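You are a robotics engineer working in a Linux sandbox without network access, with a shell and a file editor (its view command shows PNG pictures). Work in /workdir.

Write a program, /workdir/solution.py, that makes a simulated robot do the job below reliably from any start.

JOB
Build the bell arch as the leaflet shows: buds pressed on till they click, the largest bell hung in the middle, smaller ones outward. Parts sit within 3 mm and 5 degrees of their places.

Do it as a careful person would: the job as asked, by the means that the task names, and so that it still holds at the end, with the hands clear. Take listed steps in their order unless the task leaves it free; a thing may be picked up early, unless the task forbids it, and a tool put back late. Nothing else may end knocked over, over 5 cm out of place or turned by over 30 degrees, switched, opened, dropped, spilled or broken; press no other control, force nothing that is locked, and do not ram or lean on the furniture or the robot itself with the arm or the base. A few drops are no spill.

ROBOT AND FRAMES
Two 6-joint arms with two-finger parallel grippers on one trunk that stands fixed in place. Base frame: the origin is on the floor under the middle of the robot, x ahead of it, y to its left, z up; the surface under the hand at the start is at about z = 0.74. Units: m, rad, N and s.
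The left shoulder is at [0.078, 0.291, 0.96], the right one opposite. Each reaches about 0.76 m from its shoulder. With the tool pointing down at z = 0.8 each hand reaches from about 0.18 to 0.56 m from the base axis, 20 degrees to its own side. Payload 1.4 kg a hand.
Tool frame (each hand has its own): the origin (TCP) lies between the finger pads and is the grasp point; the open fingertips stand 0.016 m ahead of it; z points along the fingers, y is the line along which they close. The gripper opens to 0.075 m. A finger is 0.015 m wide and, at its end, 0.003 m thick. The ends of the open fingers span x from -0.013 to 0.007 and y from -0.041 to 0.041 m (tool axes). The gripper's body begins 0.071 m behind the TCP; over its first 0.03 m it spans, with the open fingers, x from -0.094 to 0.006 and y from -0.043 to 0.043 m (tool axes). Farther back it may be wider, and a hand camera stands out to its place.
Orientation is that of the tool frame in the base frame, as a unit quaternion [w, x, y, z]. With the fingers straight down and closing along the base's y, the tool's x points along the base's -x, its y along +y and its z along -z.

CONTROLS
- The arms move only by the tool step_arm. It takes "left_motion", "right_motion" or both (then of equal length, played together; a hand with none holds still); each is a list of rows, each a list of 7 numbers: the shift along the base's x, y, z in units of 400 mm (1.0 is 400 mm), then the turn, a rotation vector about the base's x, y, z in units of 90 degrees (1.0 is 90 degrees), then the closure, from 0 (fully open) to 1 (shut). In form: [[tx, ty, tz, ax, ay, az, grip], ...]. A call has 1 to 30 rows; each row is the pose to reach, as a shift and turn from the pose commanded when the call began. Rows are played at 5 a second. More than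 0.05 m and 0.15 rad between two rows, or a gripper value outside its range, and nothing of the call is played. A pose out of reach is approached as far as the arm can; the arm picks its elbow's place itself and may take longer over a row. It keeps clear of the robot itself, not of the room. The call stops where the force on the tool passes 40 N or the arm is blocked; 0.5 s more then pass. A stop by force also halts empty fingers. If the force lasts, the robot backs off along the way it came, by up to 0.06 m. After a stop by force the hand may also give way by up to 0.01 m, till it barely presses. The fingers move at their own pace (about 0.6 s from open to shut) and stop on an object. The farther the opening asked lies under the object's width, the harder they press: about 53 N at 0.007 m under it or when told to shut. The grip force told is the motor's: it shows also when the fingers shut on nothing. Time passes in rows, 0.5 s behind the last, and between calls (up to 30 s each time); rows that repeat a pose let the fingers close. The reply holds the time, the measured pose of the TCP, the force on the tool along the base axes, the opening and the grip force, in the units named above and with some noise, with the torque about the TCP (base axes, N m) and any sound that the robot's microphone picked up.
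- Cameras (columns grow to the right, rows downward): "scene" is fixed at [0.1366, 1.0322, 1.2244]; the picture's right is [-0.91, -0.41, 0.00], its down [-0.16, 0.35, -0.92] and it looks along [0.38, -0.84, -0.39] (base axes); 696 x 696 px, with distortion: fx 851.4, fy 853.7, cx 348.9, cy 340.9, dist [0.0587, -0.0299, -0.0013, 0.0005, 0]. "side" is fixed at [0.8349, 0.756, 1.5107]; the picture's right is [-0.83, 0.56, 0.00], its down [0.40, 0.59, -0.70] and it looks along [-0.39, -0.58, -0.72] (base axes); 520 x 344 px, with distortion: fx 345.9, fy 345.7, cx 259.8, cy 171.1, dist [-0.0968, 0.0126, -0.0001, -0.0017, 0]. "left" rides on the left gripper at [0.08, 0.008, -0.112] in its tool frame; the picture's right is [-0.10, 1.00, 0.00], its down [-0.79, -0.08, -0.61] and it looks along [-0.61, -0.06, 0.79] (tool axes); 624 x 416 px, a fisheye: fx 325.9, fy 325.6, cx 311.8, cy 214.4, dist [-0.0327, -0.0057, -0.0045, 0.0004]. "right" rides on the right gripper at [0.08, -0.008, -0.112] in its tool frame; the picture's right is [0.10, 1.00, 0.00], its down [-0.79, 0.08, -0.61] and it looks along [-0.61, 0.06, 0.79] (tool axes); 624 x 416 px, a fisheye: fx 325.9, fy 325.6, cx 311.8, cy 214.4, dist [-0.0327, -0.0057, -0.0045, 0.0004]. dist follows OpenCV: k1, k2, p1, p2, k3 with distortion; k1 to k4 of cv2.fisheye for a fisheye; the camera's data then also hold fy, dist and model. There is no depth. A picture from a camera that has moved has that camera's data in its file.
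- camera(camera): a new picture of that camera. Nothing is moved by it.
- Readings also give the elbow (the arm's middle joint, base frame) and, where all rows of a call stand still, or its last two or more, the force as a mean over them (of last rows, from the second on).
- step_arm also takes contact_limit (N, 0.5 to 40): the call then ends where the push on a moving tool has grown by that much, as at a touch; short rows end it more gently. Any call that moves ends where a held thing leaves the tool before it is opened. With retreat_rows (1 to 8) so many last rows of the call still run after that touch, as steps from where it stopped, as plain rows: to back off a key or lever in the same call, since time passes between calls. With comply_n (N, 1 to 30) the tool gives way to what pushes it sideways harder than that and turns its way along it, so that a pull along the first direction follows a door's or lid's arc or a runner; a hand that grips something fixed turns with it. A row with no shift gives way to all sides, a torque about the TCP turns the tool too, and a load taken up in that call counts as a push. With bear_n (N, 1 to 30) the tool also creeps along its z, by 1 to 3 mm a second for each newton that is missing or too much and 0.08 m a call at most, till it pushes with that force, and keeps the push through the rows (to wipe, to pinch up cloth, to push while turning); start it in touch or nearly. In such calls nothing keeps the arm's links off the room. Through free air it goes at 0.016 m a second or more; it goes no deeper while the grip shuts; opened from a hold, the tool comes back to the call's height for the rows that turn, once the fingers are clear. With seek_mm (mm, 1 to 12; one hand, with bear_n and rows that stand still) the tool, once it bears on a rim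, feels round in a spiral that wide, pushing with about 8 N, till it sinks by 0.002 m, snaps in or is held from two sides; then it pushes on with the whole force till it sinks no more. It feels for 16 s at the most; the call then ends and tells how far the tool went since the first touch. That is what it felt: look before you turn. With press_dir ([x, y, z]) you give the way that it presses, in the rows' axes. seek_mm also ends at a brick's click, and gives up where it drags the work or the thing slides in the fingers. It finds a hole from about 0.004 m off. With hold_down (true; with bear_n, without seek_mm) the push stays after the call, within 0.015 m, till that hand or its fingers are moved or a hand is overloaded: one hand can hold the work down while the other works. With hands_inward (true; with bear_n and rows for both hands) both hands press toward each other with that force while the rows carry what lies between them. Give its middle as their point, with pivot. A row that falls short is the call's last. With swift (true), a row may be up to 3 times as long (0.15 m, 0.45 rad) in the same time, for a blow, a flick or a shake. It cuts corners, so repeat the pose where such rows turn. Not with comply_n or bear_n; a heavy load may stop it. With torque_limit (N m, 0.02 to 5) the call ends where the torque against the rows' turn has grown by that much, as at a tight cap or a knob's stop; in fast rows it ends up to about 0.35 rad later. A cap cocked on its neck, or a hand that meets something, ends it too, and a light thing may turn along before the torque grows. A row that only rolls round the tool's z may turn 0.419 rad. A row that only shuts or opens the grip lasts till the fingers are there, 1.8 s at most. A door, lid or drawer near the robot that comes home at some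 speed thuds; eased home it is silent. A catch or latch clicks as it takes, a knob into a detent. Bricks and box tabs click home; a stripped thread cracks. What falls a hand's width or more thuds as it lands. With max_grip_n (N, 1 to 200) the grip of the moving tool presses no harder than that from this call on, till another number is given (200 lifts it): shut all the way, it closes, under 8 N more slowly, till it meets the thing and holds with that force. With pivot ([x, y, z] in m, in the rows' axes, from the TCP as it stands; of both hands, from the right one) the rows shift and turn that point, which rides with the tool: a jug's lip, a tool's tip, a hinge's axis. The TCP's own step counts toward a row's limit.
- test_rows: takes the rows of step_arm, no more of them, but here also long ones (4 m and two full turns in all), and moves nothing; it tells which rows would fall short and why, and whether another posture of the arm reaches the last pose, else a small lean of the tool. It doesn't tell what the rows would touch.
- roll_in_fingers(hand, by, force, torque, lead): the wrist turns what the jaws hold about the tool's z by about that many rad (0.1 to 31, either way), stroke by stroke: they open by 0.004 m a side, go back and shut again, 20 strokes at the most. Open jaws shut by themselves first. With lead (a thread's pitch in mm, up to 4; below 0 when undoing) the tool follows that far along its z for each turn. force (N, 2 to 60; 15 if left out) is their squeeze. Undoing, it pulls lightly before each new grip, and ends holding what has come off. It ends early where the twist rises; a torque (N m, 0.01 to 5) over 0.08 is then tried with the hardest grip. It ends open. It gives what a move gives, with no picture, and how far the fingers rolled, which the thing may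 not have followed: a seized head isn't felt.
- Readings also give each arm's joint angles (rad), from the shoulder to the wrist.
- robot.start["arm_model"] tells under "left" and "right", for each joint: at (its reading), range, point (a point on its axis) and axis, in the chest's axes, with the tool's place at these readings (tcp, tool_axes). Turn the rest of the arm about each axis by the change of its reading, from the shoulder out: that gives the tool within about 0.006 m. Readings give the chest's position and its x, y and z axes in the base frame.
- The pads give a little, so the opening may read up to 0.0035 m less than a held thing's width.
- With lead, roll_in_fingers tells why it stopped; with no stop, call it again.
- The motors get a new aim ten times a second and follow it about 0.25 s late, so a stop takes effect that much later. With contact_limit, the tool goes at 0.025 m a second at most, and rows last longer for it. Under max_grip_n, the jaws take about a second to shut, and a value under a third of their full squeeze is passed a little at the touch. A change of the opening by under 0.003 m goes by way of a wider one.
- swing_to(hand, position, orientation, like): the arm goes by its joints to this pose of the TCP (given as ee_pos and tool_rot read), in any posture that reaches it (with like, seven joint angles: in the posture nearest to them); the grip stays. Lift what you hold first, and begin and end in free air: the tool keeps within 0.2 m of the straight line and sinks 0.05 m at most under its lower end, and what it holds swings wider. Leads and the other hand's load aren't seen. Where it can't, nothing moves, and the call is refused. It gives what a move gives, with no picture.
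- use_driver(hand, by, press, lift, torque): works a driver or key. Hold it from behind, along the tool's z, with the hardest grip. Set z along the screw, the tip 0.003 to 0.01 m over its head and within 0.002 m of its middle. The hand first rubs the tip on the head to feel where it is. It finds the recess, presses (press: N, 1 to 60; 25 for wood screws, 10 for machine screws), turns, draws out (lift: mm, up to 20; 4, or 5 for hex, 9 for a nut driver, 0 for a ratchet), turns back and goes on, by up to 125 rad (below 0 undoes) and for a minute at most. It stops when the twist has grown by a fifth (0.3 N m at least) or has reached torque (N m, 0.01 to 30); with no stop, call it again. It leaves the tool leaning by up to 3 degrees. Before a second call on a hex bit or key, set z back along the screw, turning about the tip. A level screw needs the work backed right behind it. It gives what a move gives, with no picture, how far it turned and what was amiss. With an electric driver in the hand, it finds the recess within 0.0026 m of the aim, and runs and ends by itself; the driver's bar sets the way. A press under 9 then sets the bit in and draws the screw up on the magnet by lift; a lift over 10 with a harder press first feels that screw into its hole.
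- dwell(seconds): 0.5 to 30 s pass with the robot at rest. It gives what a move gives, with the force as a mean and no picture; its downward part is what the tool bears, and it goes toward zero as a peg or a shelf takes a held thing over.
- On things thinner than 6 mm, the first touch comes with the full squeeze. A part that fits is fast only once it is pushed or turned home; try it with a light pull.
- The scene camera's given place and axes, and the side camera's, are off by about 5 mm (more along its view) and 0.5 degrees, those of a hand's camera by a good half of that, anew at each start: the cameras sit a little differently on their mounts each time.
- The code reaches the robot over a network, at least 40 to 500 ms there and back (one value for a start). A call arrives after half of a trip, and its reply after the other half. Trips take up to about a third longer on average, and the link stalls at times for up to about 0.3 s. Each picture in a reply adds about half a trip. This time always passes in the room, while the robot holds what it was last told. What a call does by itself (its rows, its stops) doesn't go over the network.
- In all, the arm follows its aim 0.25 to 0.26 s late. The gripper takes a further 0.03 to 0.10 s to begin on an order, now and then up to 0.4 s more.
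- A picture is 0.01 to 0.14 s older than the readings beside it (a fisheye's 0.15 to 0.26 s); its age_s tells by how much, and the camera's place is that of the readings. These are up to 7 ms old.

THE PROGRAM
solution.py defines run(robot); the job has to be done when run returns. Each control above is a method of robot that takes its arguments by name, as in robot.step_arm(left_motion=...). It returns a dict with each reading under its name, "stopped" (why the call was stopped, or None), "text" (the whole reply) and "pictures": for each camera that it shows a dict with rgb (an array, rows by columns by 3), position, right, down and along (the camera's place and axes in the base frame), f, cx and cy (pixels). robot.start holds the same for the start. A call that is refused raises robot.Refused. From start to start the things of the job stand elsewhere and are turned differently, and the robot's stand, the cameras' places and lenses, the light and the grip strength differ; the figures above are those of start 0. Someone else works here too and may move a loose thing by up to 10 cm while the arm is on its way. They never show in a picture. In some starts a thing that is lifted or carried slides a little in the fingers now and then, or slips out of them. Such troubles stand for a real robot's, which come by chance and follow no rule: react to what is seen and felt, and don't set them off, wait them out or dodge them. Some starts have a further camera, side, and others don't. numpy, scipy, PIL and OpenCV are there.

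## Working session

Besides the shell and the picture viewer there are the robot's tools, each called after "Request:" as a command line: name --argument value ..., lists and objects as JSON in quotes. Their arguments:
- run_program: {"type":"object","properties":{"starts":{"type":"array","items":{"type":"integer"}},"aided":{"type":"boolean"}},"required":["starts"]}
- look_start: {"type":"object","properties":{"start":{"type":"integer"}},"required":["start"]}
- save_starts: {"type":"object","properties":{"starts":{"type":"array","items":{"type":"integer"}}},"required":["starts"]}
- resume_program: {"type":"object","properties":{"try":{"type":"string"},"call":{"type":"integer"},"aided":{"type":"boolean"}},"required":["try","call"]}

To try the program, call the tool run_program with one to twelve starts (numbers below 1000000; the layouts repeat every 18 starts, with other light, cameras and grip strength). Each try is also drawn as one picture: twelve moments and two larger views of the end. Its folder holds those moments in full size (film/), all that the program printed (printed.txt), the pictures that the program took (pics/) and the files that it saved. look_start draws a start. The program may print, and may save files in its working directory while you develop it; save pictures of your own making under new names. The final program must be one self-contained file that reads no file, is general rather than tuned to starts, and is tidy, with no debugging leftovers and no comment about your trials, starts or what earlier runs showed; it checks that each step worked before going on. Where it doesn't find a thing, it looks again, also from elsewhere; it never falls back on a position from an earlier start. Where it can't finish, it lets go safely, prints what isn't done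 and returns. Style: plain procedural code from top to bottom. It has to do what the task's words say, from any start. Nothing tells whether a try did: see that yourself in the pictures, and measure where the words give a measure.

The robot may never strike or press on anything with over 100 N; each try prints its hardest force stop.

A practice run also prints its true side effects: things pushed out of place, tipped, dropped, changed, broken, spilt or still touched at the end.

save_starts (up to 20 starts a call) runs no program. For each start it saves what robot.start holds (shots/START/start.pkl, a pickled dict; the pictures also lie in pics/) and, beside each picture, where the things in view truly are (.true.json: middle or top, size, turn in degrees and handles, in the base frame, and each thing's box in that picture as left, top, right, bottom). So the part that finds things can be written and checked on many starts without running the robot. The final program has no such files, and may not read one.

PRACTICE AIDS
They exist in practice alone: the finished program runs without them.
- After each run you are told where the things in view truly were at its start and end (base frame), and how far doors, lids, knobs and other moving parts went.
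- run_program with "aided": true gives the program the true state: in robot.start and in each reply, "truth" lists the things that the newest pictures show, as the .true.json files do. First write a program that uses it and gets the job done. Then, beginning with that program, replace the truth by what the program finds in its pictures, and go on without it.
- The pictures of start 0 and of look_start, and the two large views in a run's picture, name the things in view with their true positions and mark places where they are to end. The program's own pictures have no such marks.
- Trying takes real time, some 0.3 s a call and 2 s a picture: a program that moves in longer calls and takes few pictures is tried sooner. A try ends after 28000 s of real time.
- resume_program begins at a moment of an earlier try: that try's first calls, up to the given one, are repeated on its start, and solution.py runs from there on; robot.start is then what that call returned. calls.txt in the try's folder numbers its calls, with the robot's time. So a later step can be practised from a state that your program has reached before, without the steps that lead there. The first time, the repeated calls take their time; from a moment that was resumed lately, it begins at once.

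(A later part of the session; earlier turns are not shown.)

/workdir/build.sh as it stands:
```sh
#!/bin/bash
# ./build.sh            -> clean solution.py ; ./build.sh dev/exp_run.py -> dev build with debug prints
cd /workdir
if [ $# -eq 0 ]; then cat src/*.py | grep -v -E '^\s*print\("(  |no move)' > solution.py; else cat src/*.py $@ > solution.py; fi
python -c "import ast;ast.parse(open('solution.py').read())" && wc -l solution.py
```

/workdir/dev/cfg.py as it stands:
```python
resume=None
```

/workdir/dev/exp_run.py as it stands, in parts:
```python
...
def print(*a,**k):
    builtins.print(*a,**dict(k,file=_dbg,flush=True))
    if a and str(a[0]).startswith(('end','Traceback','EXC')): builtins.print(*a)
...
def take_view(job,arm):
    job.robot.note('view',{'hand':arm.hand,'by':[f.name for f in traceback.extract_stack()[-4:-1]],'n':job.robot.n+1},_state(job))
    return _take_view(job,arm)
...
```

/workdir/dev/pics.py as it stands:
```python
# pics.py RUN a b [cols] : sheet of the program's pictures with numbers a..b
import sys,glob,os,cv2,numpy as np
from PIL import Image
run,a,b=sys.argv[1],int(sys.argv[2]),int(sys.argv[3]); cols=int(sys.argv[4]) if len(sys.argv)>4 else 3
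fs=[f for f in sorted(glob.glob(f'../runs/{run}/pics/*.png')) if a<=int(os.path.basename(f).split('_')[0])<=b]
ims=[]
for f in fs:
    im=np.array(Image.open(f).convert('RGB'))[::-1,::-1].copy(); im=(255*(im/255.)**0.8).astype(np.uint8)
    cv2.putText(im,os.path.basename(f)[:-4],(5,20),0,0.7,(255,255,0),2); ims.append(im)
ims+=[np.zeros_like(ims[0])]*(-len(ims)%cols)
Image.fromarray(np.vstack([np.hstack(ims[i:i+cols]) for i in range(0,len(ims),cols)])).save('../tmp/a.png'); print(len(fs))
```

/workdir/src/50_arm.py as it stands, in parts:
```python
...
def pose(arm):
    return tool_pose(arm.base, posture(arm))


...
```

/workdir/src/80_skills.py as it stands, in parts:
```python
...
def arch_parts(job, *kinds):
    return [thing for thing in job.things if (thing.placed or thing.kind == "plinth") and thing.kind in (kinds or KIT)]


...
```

View /workdir/tmp/a.png

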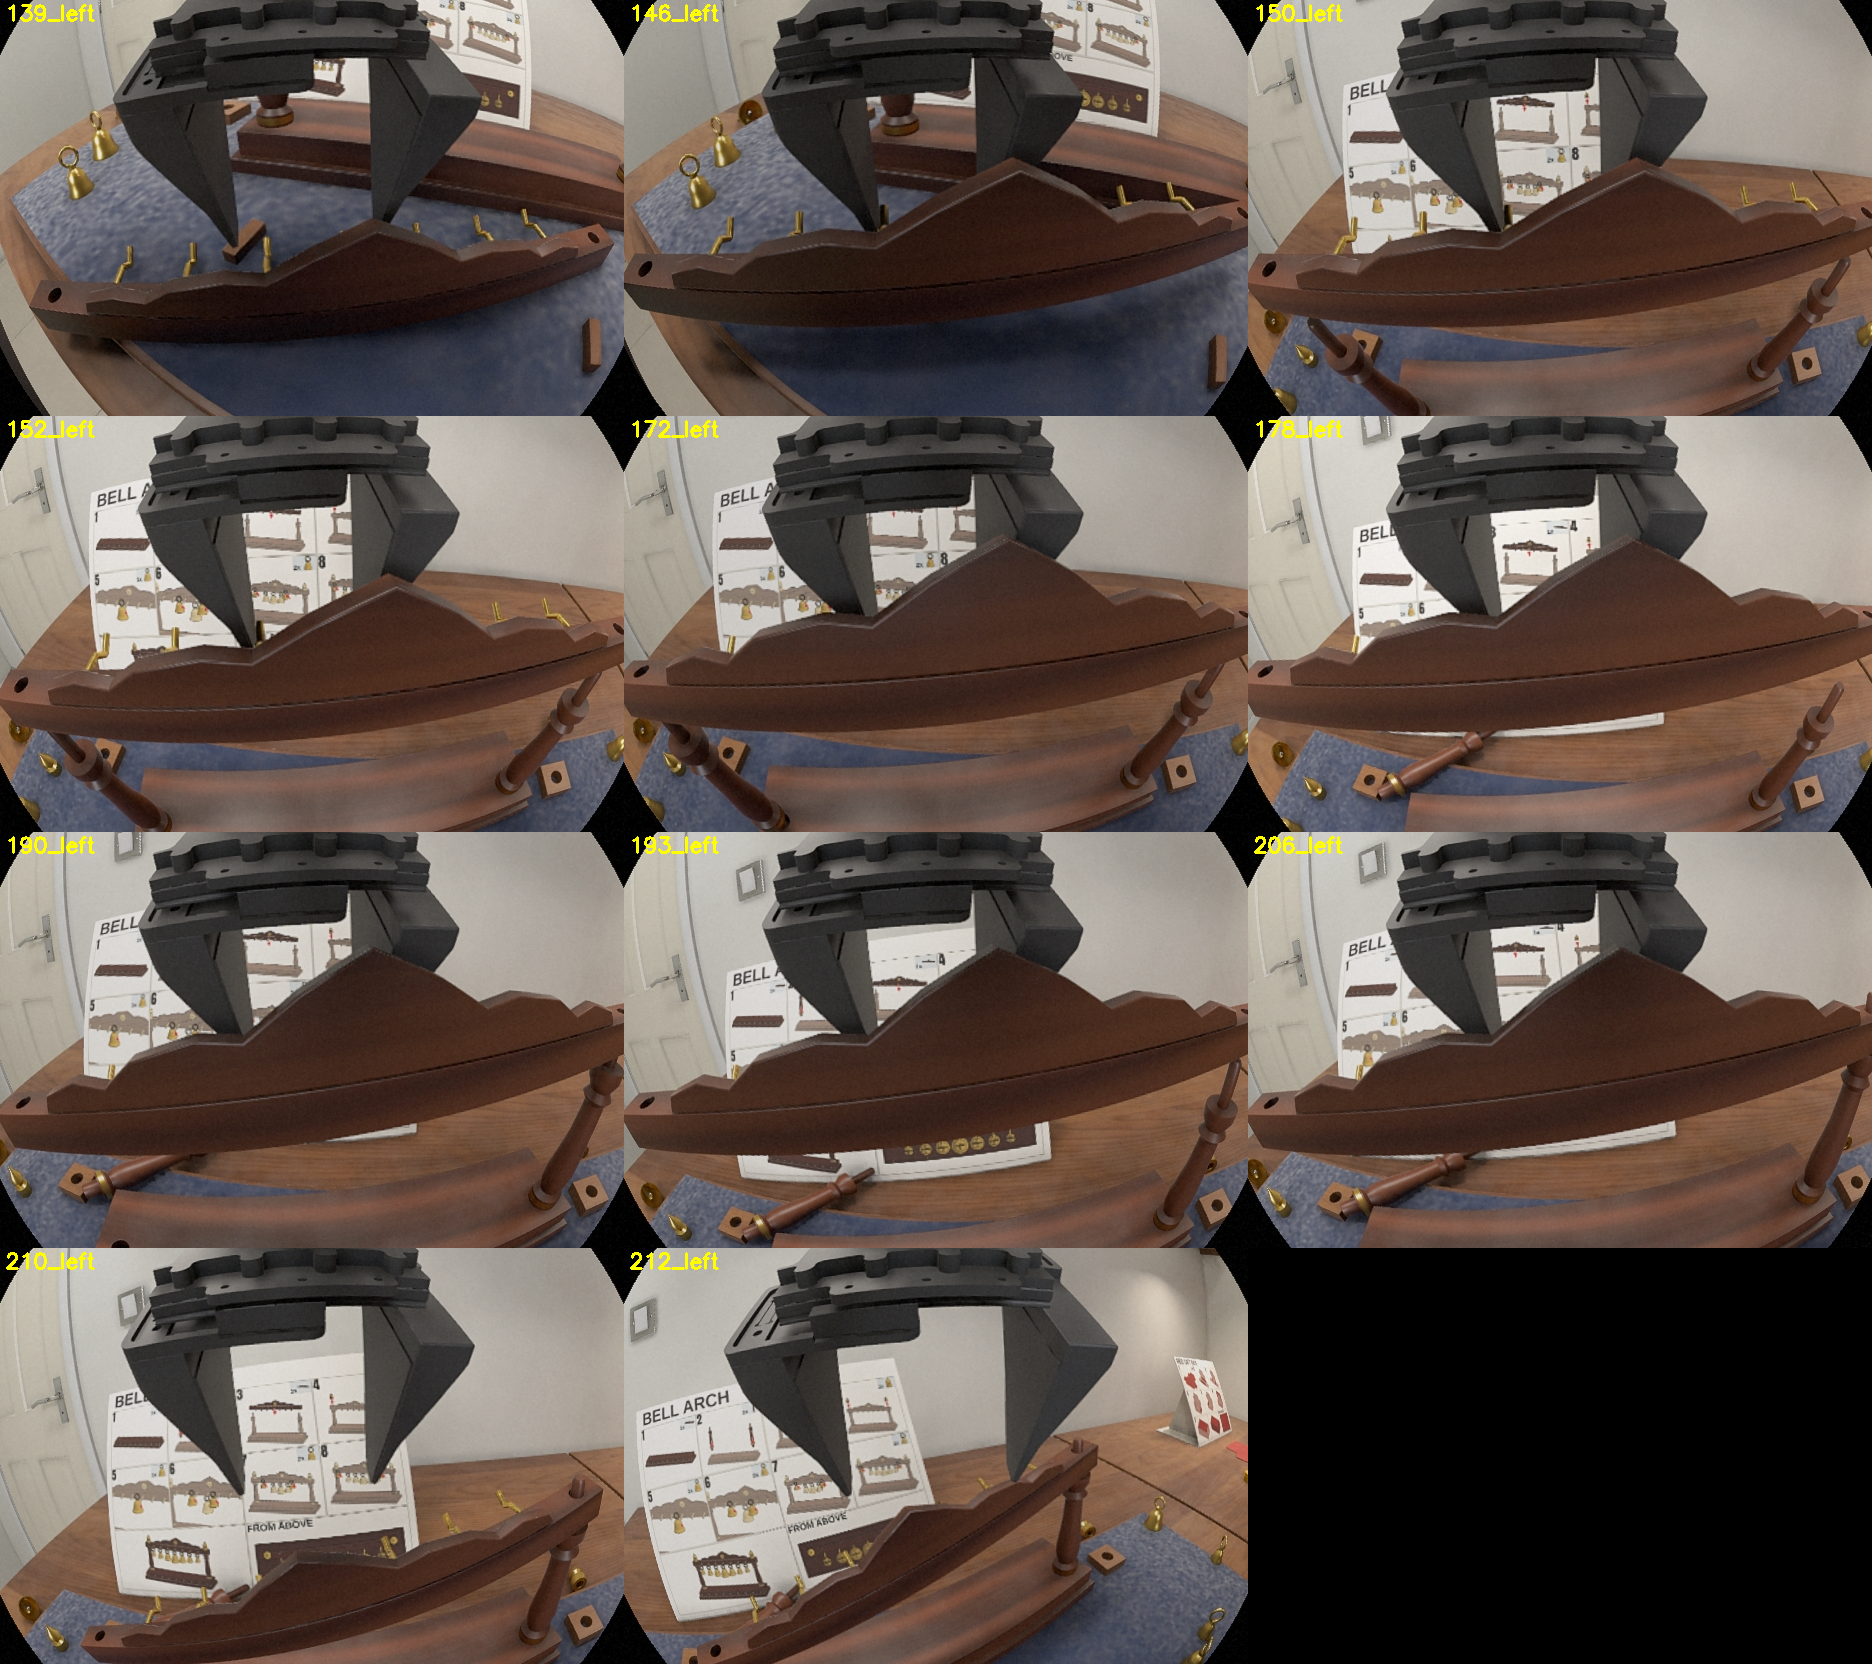

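```bash
cd /workdir; for d in runs/01[568]_*; do echo -n "$(basename $d | sed 's/_start/:/') "; awk '/^#/{on=($4=="lintel" && $5=="goal"); if(on) printf "[%s %s %s %s] ", $7,$8,$9,$10; next} on && /lower|home|down|check|failed/ {if($1=="lower") printf "L%s,%s:%s ",$2,$3,substr($4,1,1); else if($1=="home") printf "h%s ",$2; else if($1=="down") printf "D%s ",$2; else if ($1=="check") printf "C%s ",$3; else printf "FAIL "}' $d/dbg.txt; echo; done
```

```text
015:38 [left hooks 16 p0.0] L0,0:T h4.0 h0.8 D-0.2 C0.53 
015:39 [left hooks 35 p0.0] L0,0:F L-1,0:F L1,0:F L0,0:T h8.5 h0.7 D0.1 C0.52 
015:41 [left hooks 35 p0.0] L0,0:T h4.2 h0.8 D1.5 C0.59 
015:42 [left hooks 35 p0.0] L0,0:F L-1,0:F L1,0:T h2.6 h-1.0 D0.0 C0.58 
015:43 [left hooks 35 p0.0] L0,0:F L-1,0:F L1,0:T h7.9 h-1.3 D0.2 C0.58 
015:45 [left hooks 35 p0.0] L0,0:T h9.8 h2.0 D0.6 C0.56 
015:46 [left hooks 35 p0.0] L0,0:T h11.1 h0.0 h-2.9 D-0.3 C0.53 
015:47 [left hooks 35 p0.0] L0,0:T h21.9 L-1,0:T h5.9 h0.9 D-0.2 C0.51 
015:48 [left hooks 28 p0.0] L0,0:T h0.3 h-0.9 D-0.2 C0.53 
015:49 [left hooks 35 p0.0] L0,0:F L-1,0:F L1,0:T h17.6 h15.2 h14.4 L0,0:T h6.2 h-0.2 D0.8 C0.53 
015:50 [left hooks 16 p0.0] L0,0:F L-1,0:F L1,0:F L0,0:T h5.6 h0.1 D0.3 C0.57 
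015:51 [left hooks 35 p0.0] L0,0:T h4.3 h-0.7 D0.5 C0.54 
016:54 [left hooks 35 p0.0] L0,0:T h3.8 h-1.6 D0.2 C0.6 
016:55 [left hooks 35 p0.0] L0,0:T h5.8 h0.3 D1.6 C0.56 
016:56 [left hooks 16 p0.0] L0,0:T h8.1 h1.0 D-0.5 C0.55 
016:58 [left hooks 35 p0.0] L0,0:T h1.6 h0.4 D0.3 C0.55 
016:62 
016:66 [left hooks 28 p0.0] L0,0:T h26.2 L-1,0:T h25.3 L1,0:T h6.3 h-0.1 D0.0 C0.57 
016:68 [left hooks 16 p0.0] L0,0:T h3.5 h0.4 D-0.5 C0.6 
016:70 [left hooks 35 p0.0] [left hooks 35 p0.0] L0,0:T h5.4 h-0.0 D0.4 C0.59 
016:71 [left hooks 28 p0.0] FAIL [left hooks 50 p0.0] 
016:74 [left hooks 16 p0.0] L0,0:T h6.1 h1.3 D-0.5 C0.54 
016:84 [left hooks 28 p0.0] L0,0:T h2.0 h0.9 D-0.6 C0.56 
016:86 [left hooks 16 p0.0] L0,0:T h2.7 h1.5 D-0.5 C0.53 
018:102 [left hooks 28 p0.0] L0,0:T h5.6 h0.5 D-0.2 C0.55 
018:104 [left hooks 16 p0.0] L0,0:F L-1,0:F L1,0:T h9.7 h-0.8 D-0.4 C0.56 
018:85 [left hooks 35 p0.0] L0,0:T h9.9 h4.1 h-0.2 D1.3 C0.56 
018:88 [left hooks 35 p0.0] L0,0:T h7.7 h0.5 D2.3 C0.58 
018:89 [left hooks 35 p0.0] L0,0:T h7.5 h-0.9 D0.3 C0.56 
018:92 [left hooks 16 p0.0] L0,0:T h8.5 h1.3 D0.0 C0.53 
018:93 [right hooks 35 p0.0] L0,0:T h7.8 h0.3 D0.0 C0.48 
018:94 [left hooks 35 p0.0] L0,0:F L-1,0:F L1,0:T h-1.5 D-0.3 C0.57 
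018:95 [left hooks 35 p0.0] L0,0:F L-1,0:F L1,0:F L-2,0:F L2,0:F L0,0:F L0,1:T h12.8 h1.0 h-0.8 D1.1 C0.51 
018:97 [left hooks 35 p0.0] L0,0:F L-1,0:F L1,0:F L-2,0:F L2,0:F L0,0:T h10.2 h-0.4 h-1.2 D0.3 C0.54 
018:98 [left hooks 35 p0.0] L0,0:T h10.6 h-0.3 h-0.8 D-0.2 C0.56 
018:99 [left hooks 35 p0.0] L0,0:T h10.6 h2.3 h-1.6 D-0.3 C0.47 
```

```bash
cd /workdir && cat src/15_sizes.py; cat dev/rv.py; cat dev/proxy.py; grep -n "lintel" src/20_shapes.py | head -20
```

```text
# ---------------------------------------------------------------- sizes of the kit (in mm)

BELLS = {"large": (21.5, 61), "medium": (18, 55.2), "small": (15, 50), "tiny": (12, 44.9)}
BELL_SKIRT = [(1, 0), (0.912, 0.1), (0.802, 0.28), (0.72, 0.5), (0.649, 0.72), (0.508, 0.85), (0.305, 0.95)]
BELL_HEAD, BELL_NECK, RING_RADIUS, RING_WIRE = 23.6, 3.7, 9.5, 1.77
BUD_PROFILE = [(0, 0), (10.7, 0), (10.7, 12.5), (6.6, 15.2), (10.2, 21.1), (8.9, 28), (2.9, 35.4), (1, 41), (0, 41)]
POST_PROFILE = [(0, 0), (7.75, 0), (7.75, 19.3), (14.7, 19.3), (15, 29), (9.9, 33.4), (12.9, 45.5), (13.2, 55.7), (9.9, 88), (8.7, 117),
                (12.8, 122), (8.6, 127.6), (13.4, 135.7), (14, 144.4), (4.8, 144.4), (4.7, 176.4), (3.5, 178.5), (0, 178.5)]
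POST_BAND = (19.4, 27.5)
PLINTH_STEP, PLINTH_TOP, SOCKET_X, SOCKET_RADIUS, SPAN = 13.4, (85.8, 375.6), 18.0, 8.1, 165.0
BAR, BORE_RADIUS, CREST_X = (21.8, 21.7), 5.2, (2.7, 10.0)
CREST = [(0, 63.3), (10, 58.2), (20.4, 53.4), (29.5, 47.7), (40.1, 40.4), (54.5, 43.2), (63.6, 42.1), (79.8, 39.7), (89.2, 34.1),
         (95.9, 30.6), (110.5, 34.4), (128.3, 30), (133.6, 25)]
HOOK, HOOK_PITCH, HOOK_WIRE = [(-11, 13.5), (-29.5, 13.5), (-38.5, 7.8), (-48.1, 14.9)], 43.0, 1.75
SHOULDER, HUNG_RING, ENTRY = 145.1, 10.5, {"post": 19.0, "lintel": 33.7, "bud": 12.0}
STEADY_TILT = {"lintel": 30, "bud": 18, "large": 30, "medium": 28, "small": 26, "tiny": 24}
LEAFLET, RIB = (420.0, 134.0, 265.0, 193.0), (-65.5, 100.0, 30.0, 10.0, 9.0)
TABLE_TOP, FELT_TOP, STAND = 0.74, 0.758, (324.0, 960.0, 805.0, 865.0)
FELT_HALF, CUP = (154.5, 424.7), (100.3, 260.2, 40.0, 12.6, 8.1)
FINGER_OUTER = [(6.4, 0, 16), (6.4, 2.63, 16), (6.4, 7.55, -10.9), (6.4, 18.8, -38), (6.4, 25, -50), (6.4, 25, -66)]
FINGER_INNER = [(6.4, 0, 16), (-4.5, 0, 16), (-14, 0, 6), (-28.9, 0.87, -10), (-44, 1.8, -28), (-92, 2, -48), (-92, 2, -66)]
from lib import *
import copy
_f='/workdir/tmp/shapes.pkl'
if not os.path.exists(_f) or os.path.getmtime(_f)<max(os.path.getmtime(f'/workdir/src/{k}.py') for k in('15_sizes','20_shapes')): pickle.dump(make_shapes(),open(_f,'wb'))
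SH=pickle.load(open(_f,'rb'))
class Run:
    def __init__(s,name):
        s.L=read(name); s.calls={}; s.views={}; n=0; last=None
        for e in s.L[1:]:
            if e[0]=='view':
                n=e[1]['n']-1; s.views[n+1]=dict(e[1],state=e[2])
                if last: s.views[last]['after']=e[2]
                last=n+1
            else: n+=1; s.calls[n]=e
    def job(s,n,after=False):
        v=s.views[n]; job=SimpleNamespace(shapes=SH,**copy.deepcopy(v['state'])); arm=job.arms[v['hand']]
        view=hand_view(job,arm,s.calls[n][2]['pictures'][v['hand']])
        if after and 'after' in v:
            job=SimpleNamespace(shapes=SH,**copy.deepcopy(v['after'])); a=job.arms[v['hand']]; a.read,a.side=arm.read,arm.side; arm=a
        if arm.held is not None: arm.held.T=pose(arm)@arm.grasp
        return job,arm,view
    def truth(s,n): return s.calls[n][2].get('truth',[])
    def ls(s,a=0,b=9999): print(*[f"{n}:{v['hand'][0]}:{v['by'][-1]}" for n,v in s.views.items() if a<=n<=b])
    def pic(s,n,K=1,centre=None,size=None,after=True,plain=False):
        job,arm,view=s.job(n,after)
        im=draw(view,[] if plain else [(SH[t.kind],inverse(view['T'])@t.T,screens(job,view,t)) for t in job.things]+[(sh,T,[]) for sh,T in view['fingers']],K,flip=False)
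        if size:
            c=np.array(centre if centre is not None else (312,250),float)
            if len(c)==3: c=pixels_of(view,c)
            c=(c*K).astype(int); im=np.pad(im,((size,size),(size,size),(0,0)))[c[1]+size//2:c[1]+size//2+size,c[0]+size//2:c[0]+size//2+size]
        im=np.ascontiguousarray(im[::-1,::-1]); cv2.putText(im,str(n),(3,14),0,.5,(255,255,255),1); return im
    def moves(s,a,b):
        for n in range(a,b+1):
            name,kw,r=s.calls[n]
            if name!='step_arm': print(n,name); continue
            h='left' if 'left_motion' in kw else 'right'; m=np.array(kw[h+'_motion'])
            print(n,h[0],len(m),(m[-1,:3]*400).round(1),(m[-1,3:6]*90).round(1),'->',(np.array(r[h+'_ee_pos'])*1000).round(1),'F',r[h+'_ft_force'],'w',round(r[h+'_gripper_width']*1000,1),r['stopped'] or '',{k:v for k,v in r.items() if not k.startswith(('left','right','chest')) and k not in('stopped','clock','truth','pictures','taken') or ' hand ' in k} or '',{k:v for k,v in kw.items() if 'motion' not in k} or '')
def history(R,names,a=0,b=9999):
    seen={}
    for n in sorted(R.views):
        for t in R.truth(n):
            if any(k in t['name'] for k in names) and a<=n<=b:
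                key=(t['name'],tuple(t['centre']),t.get('tilt'))
                if key not in seen: seen[key]=n; print(n,t['name'][-8:],[round(v*1000) for v in t['centre']],t['yaw'],t.get('tilt'),end=' | ')
    print()
import pickle,time,traceback
class Proxy:
    def __init__(s,robot):
        s._r=robot; s.start=robot.start; s.Refused=robot.Refused; s.n=0; s.f=open('log.pk','wb'); s.note('start',{},robot.start); s.t0=time.time(); s.clock=0; s.npic=0
    def note(s,name,kw,r): pickle.dump((name,kw,r),s.f); s.f.flush()
    def __getattr__(s,name):
        def call(**kw):
            s.n+=1
            try: r=getattr(s._r,name)(**kw)
            except s.Refused as e: s.n-=1; print('REFUSED',s.n,str(e)[:200]); raise
            s.note(name,kw,{k:v for k,v in r.items() if k!='text'}); s.clock=r.get('clock',s.clock); s.npic+=name=='camera'
            return r
        return call
def read(run):
    out=[]
    with open(f'/workdir/runs/{run}/log.pk','rb') as f:
        while True:
            try: out.append(pickle.load(f))
            except EOFError: return out
131:def lintel_pieces():
180:                  lintel=build(lintel_pieces()), board=build(board_pieces()), leaflet=build(leaflet_pieces()),
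```

```bash
cd /workdir && cat > dev/exp_lin.py <<'E'
# diagnosis of the lintel's descent: a picture after each step, stop when it is on
_enter,_glide2,_do2=enter,glide,do_move
def _diag(job,arm,tag):
    if arm.held is None or arm.held.kind!='lintel': return
    take_view(job,arm); print('  diag',tag,job.robot.n,arm.force)
def enter(job,arm,tool,points):
    _diag(job,arm,'before'); r=_enter(job,arm,tool,points); _diag(job,arm,'enter'); return r
def glide(job,arm,T,step=0.008,touching=False):
    r=_glide2(job,arm,T,step,touching)
    if step in(0.004,0.005) and arm.held is not None and pose(arm)[2,3]>0.9: _diag(job,arm,'glide%g'%step)
    return r
def do_move(job,move):
    if arch_parts(job,'lintel') or job.robot.n>450: raise RuntimeError('stop')
    return _do2(job,move)
E
./build.sh dev/exp_run.py dev/exp_lin.py
```

```text
2524 solution.py
```

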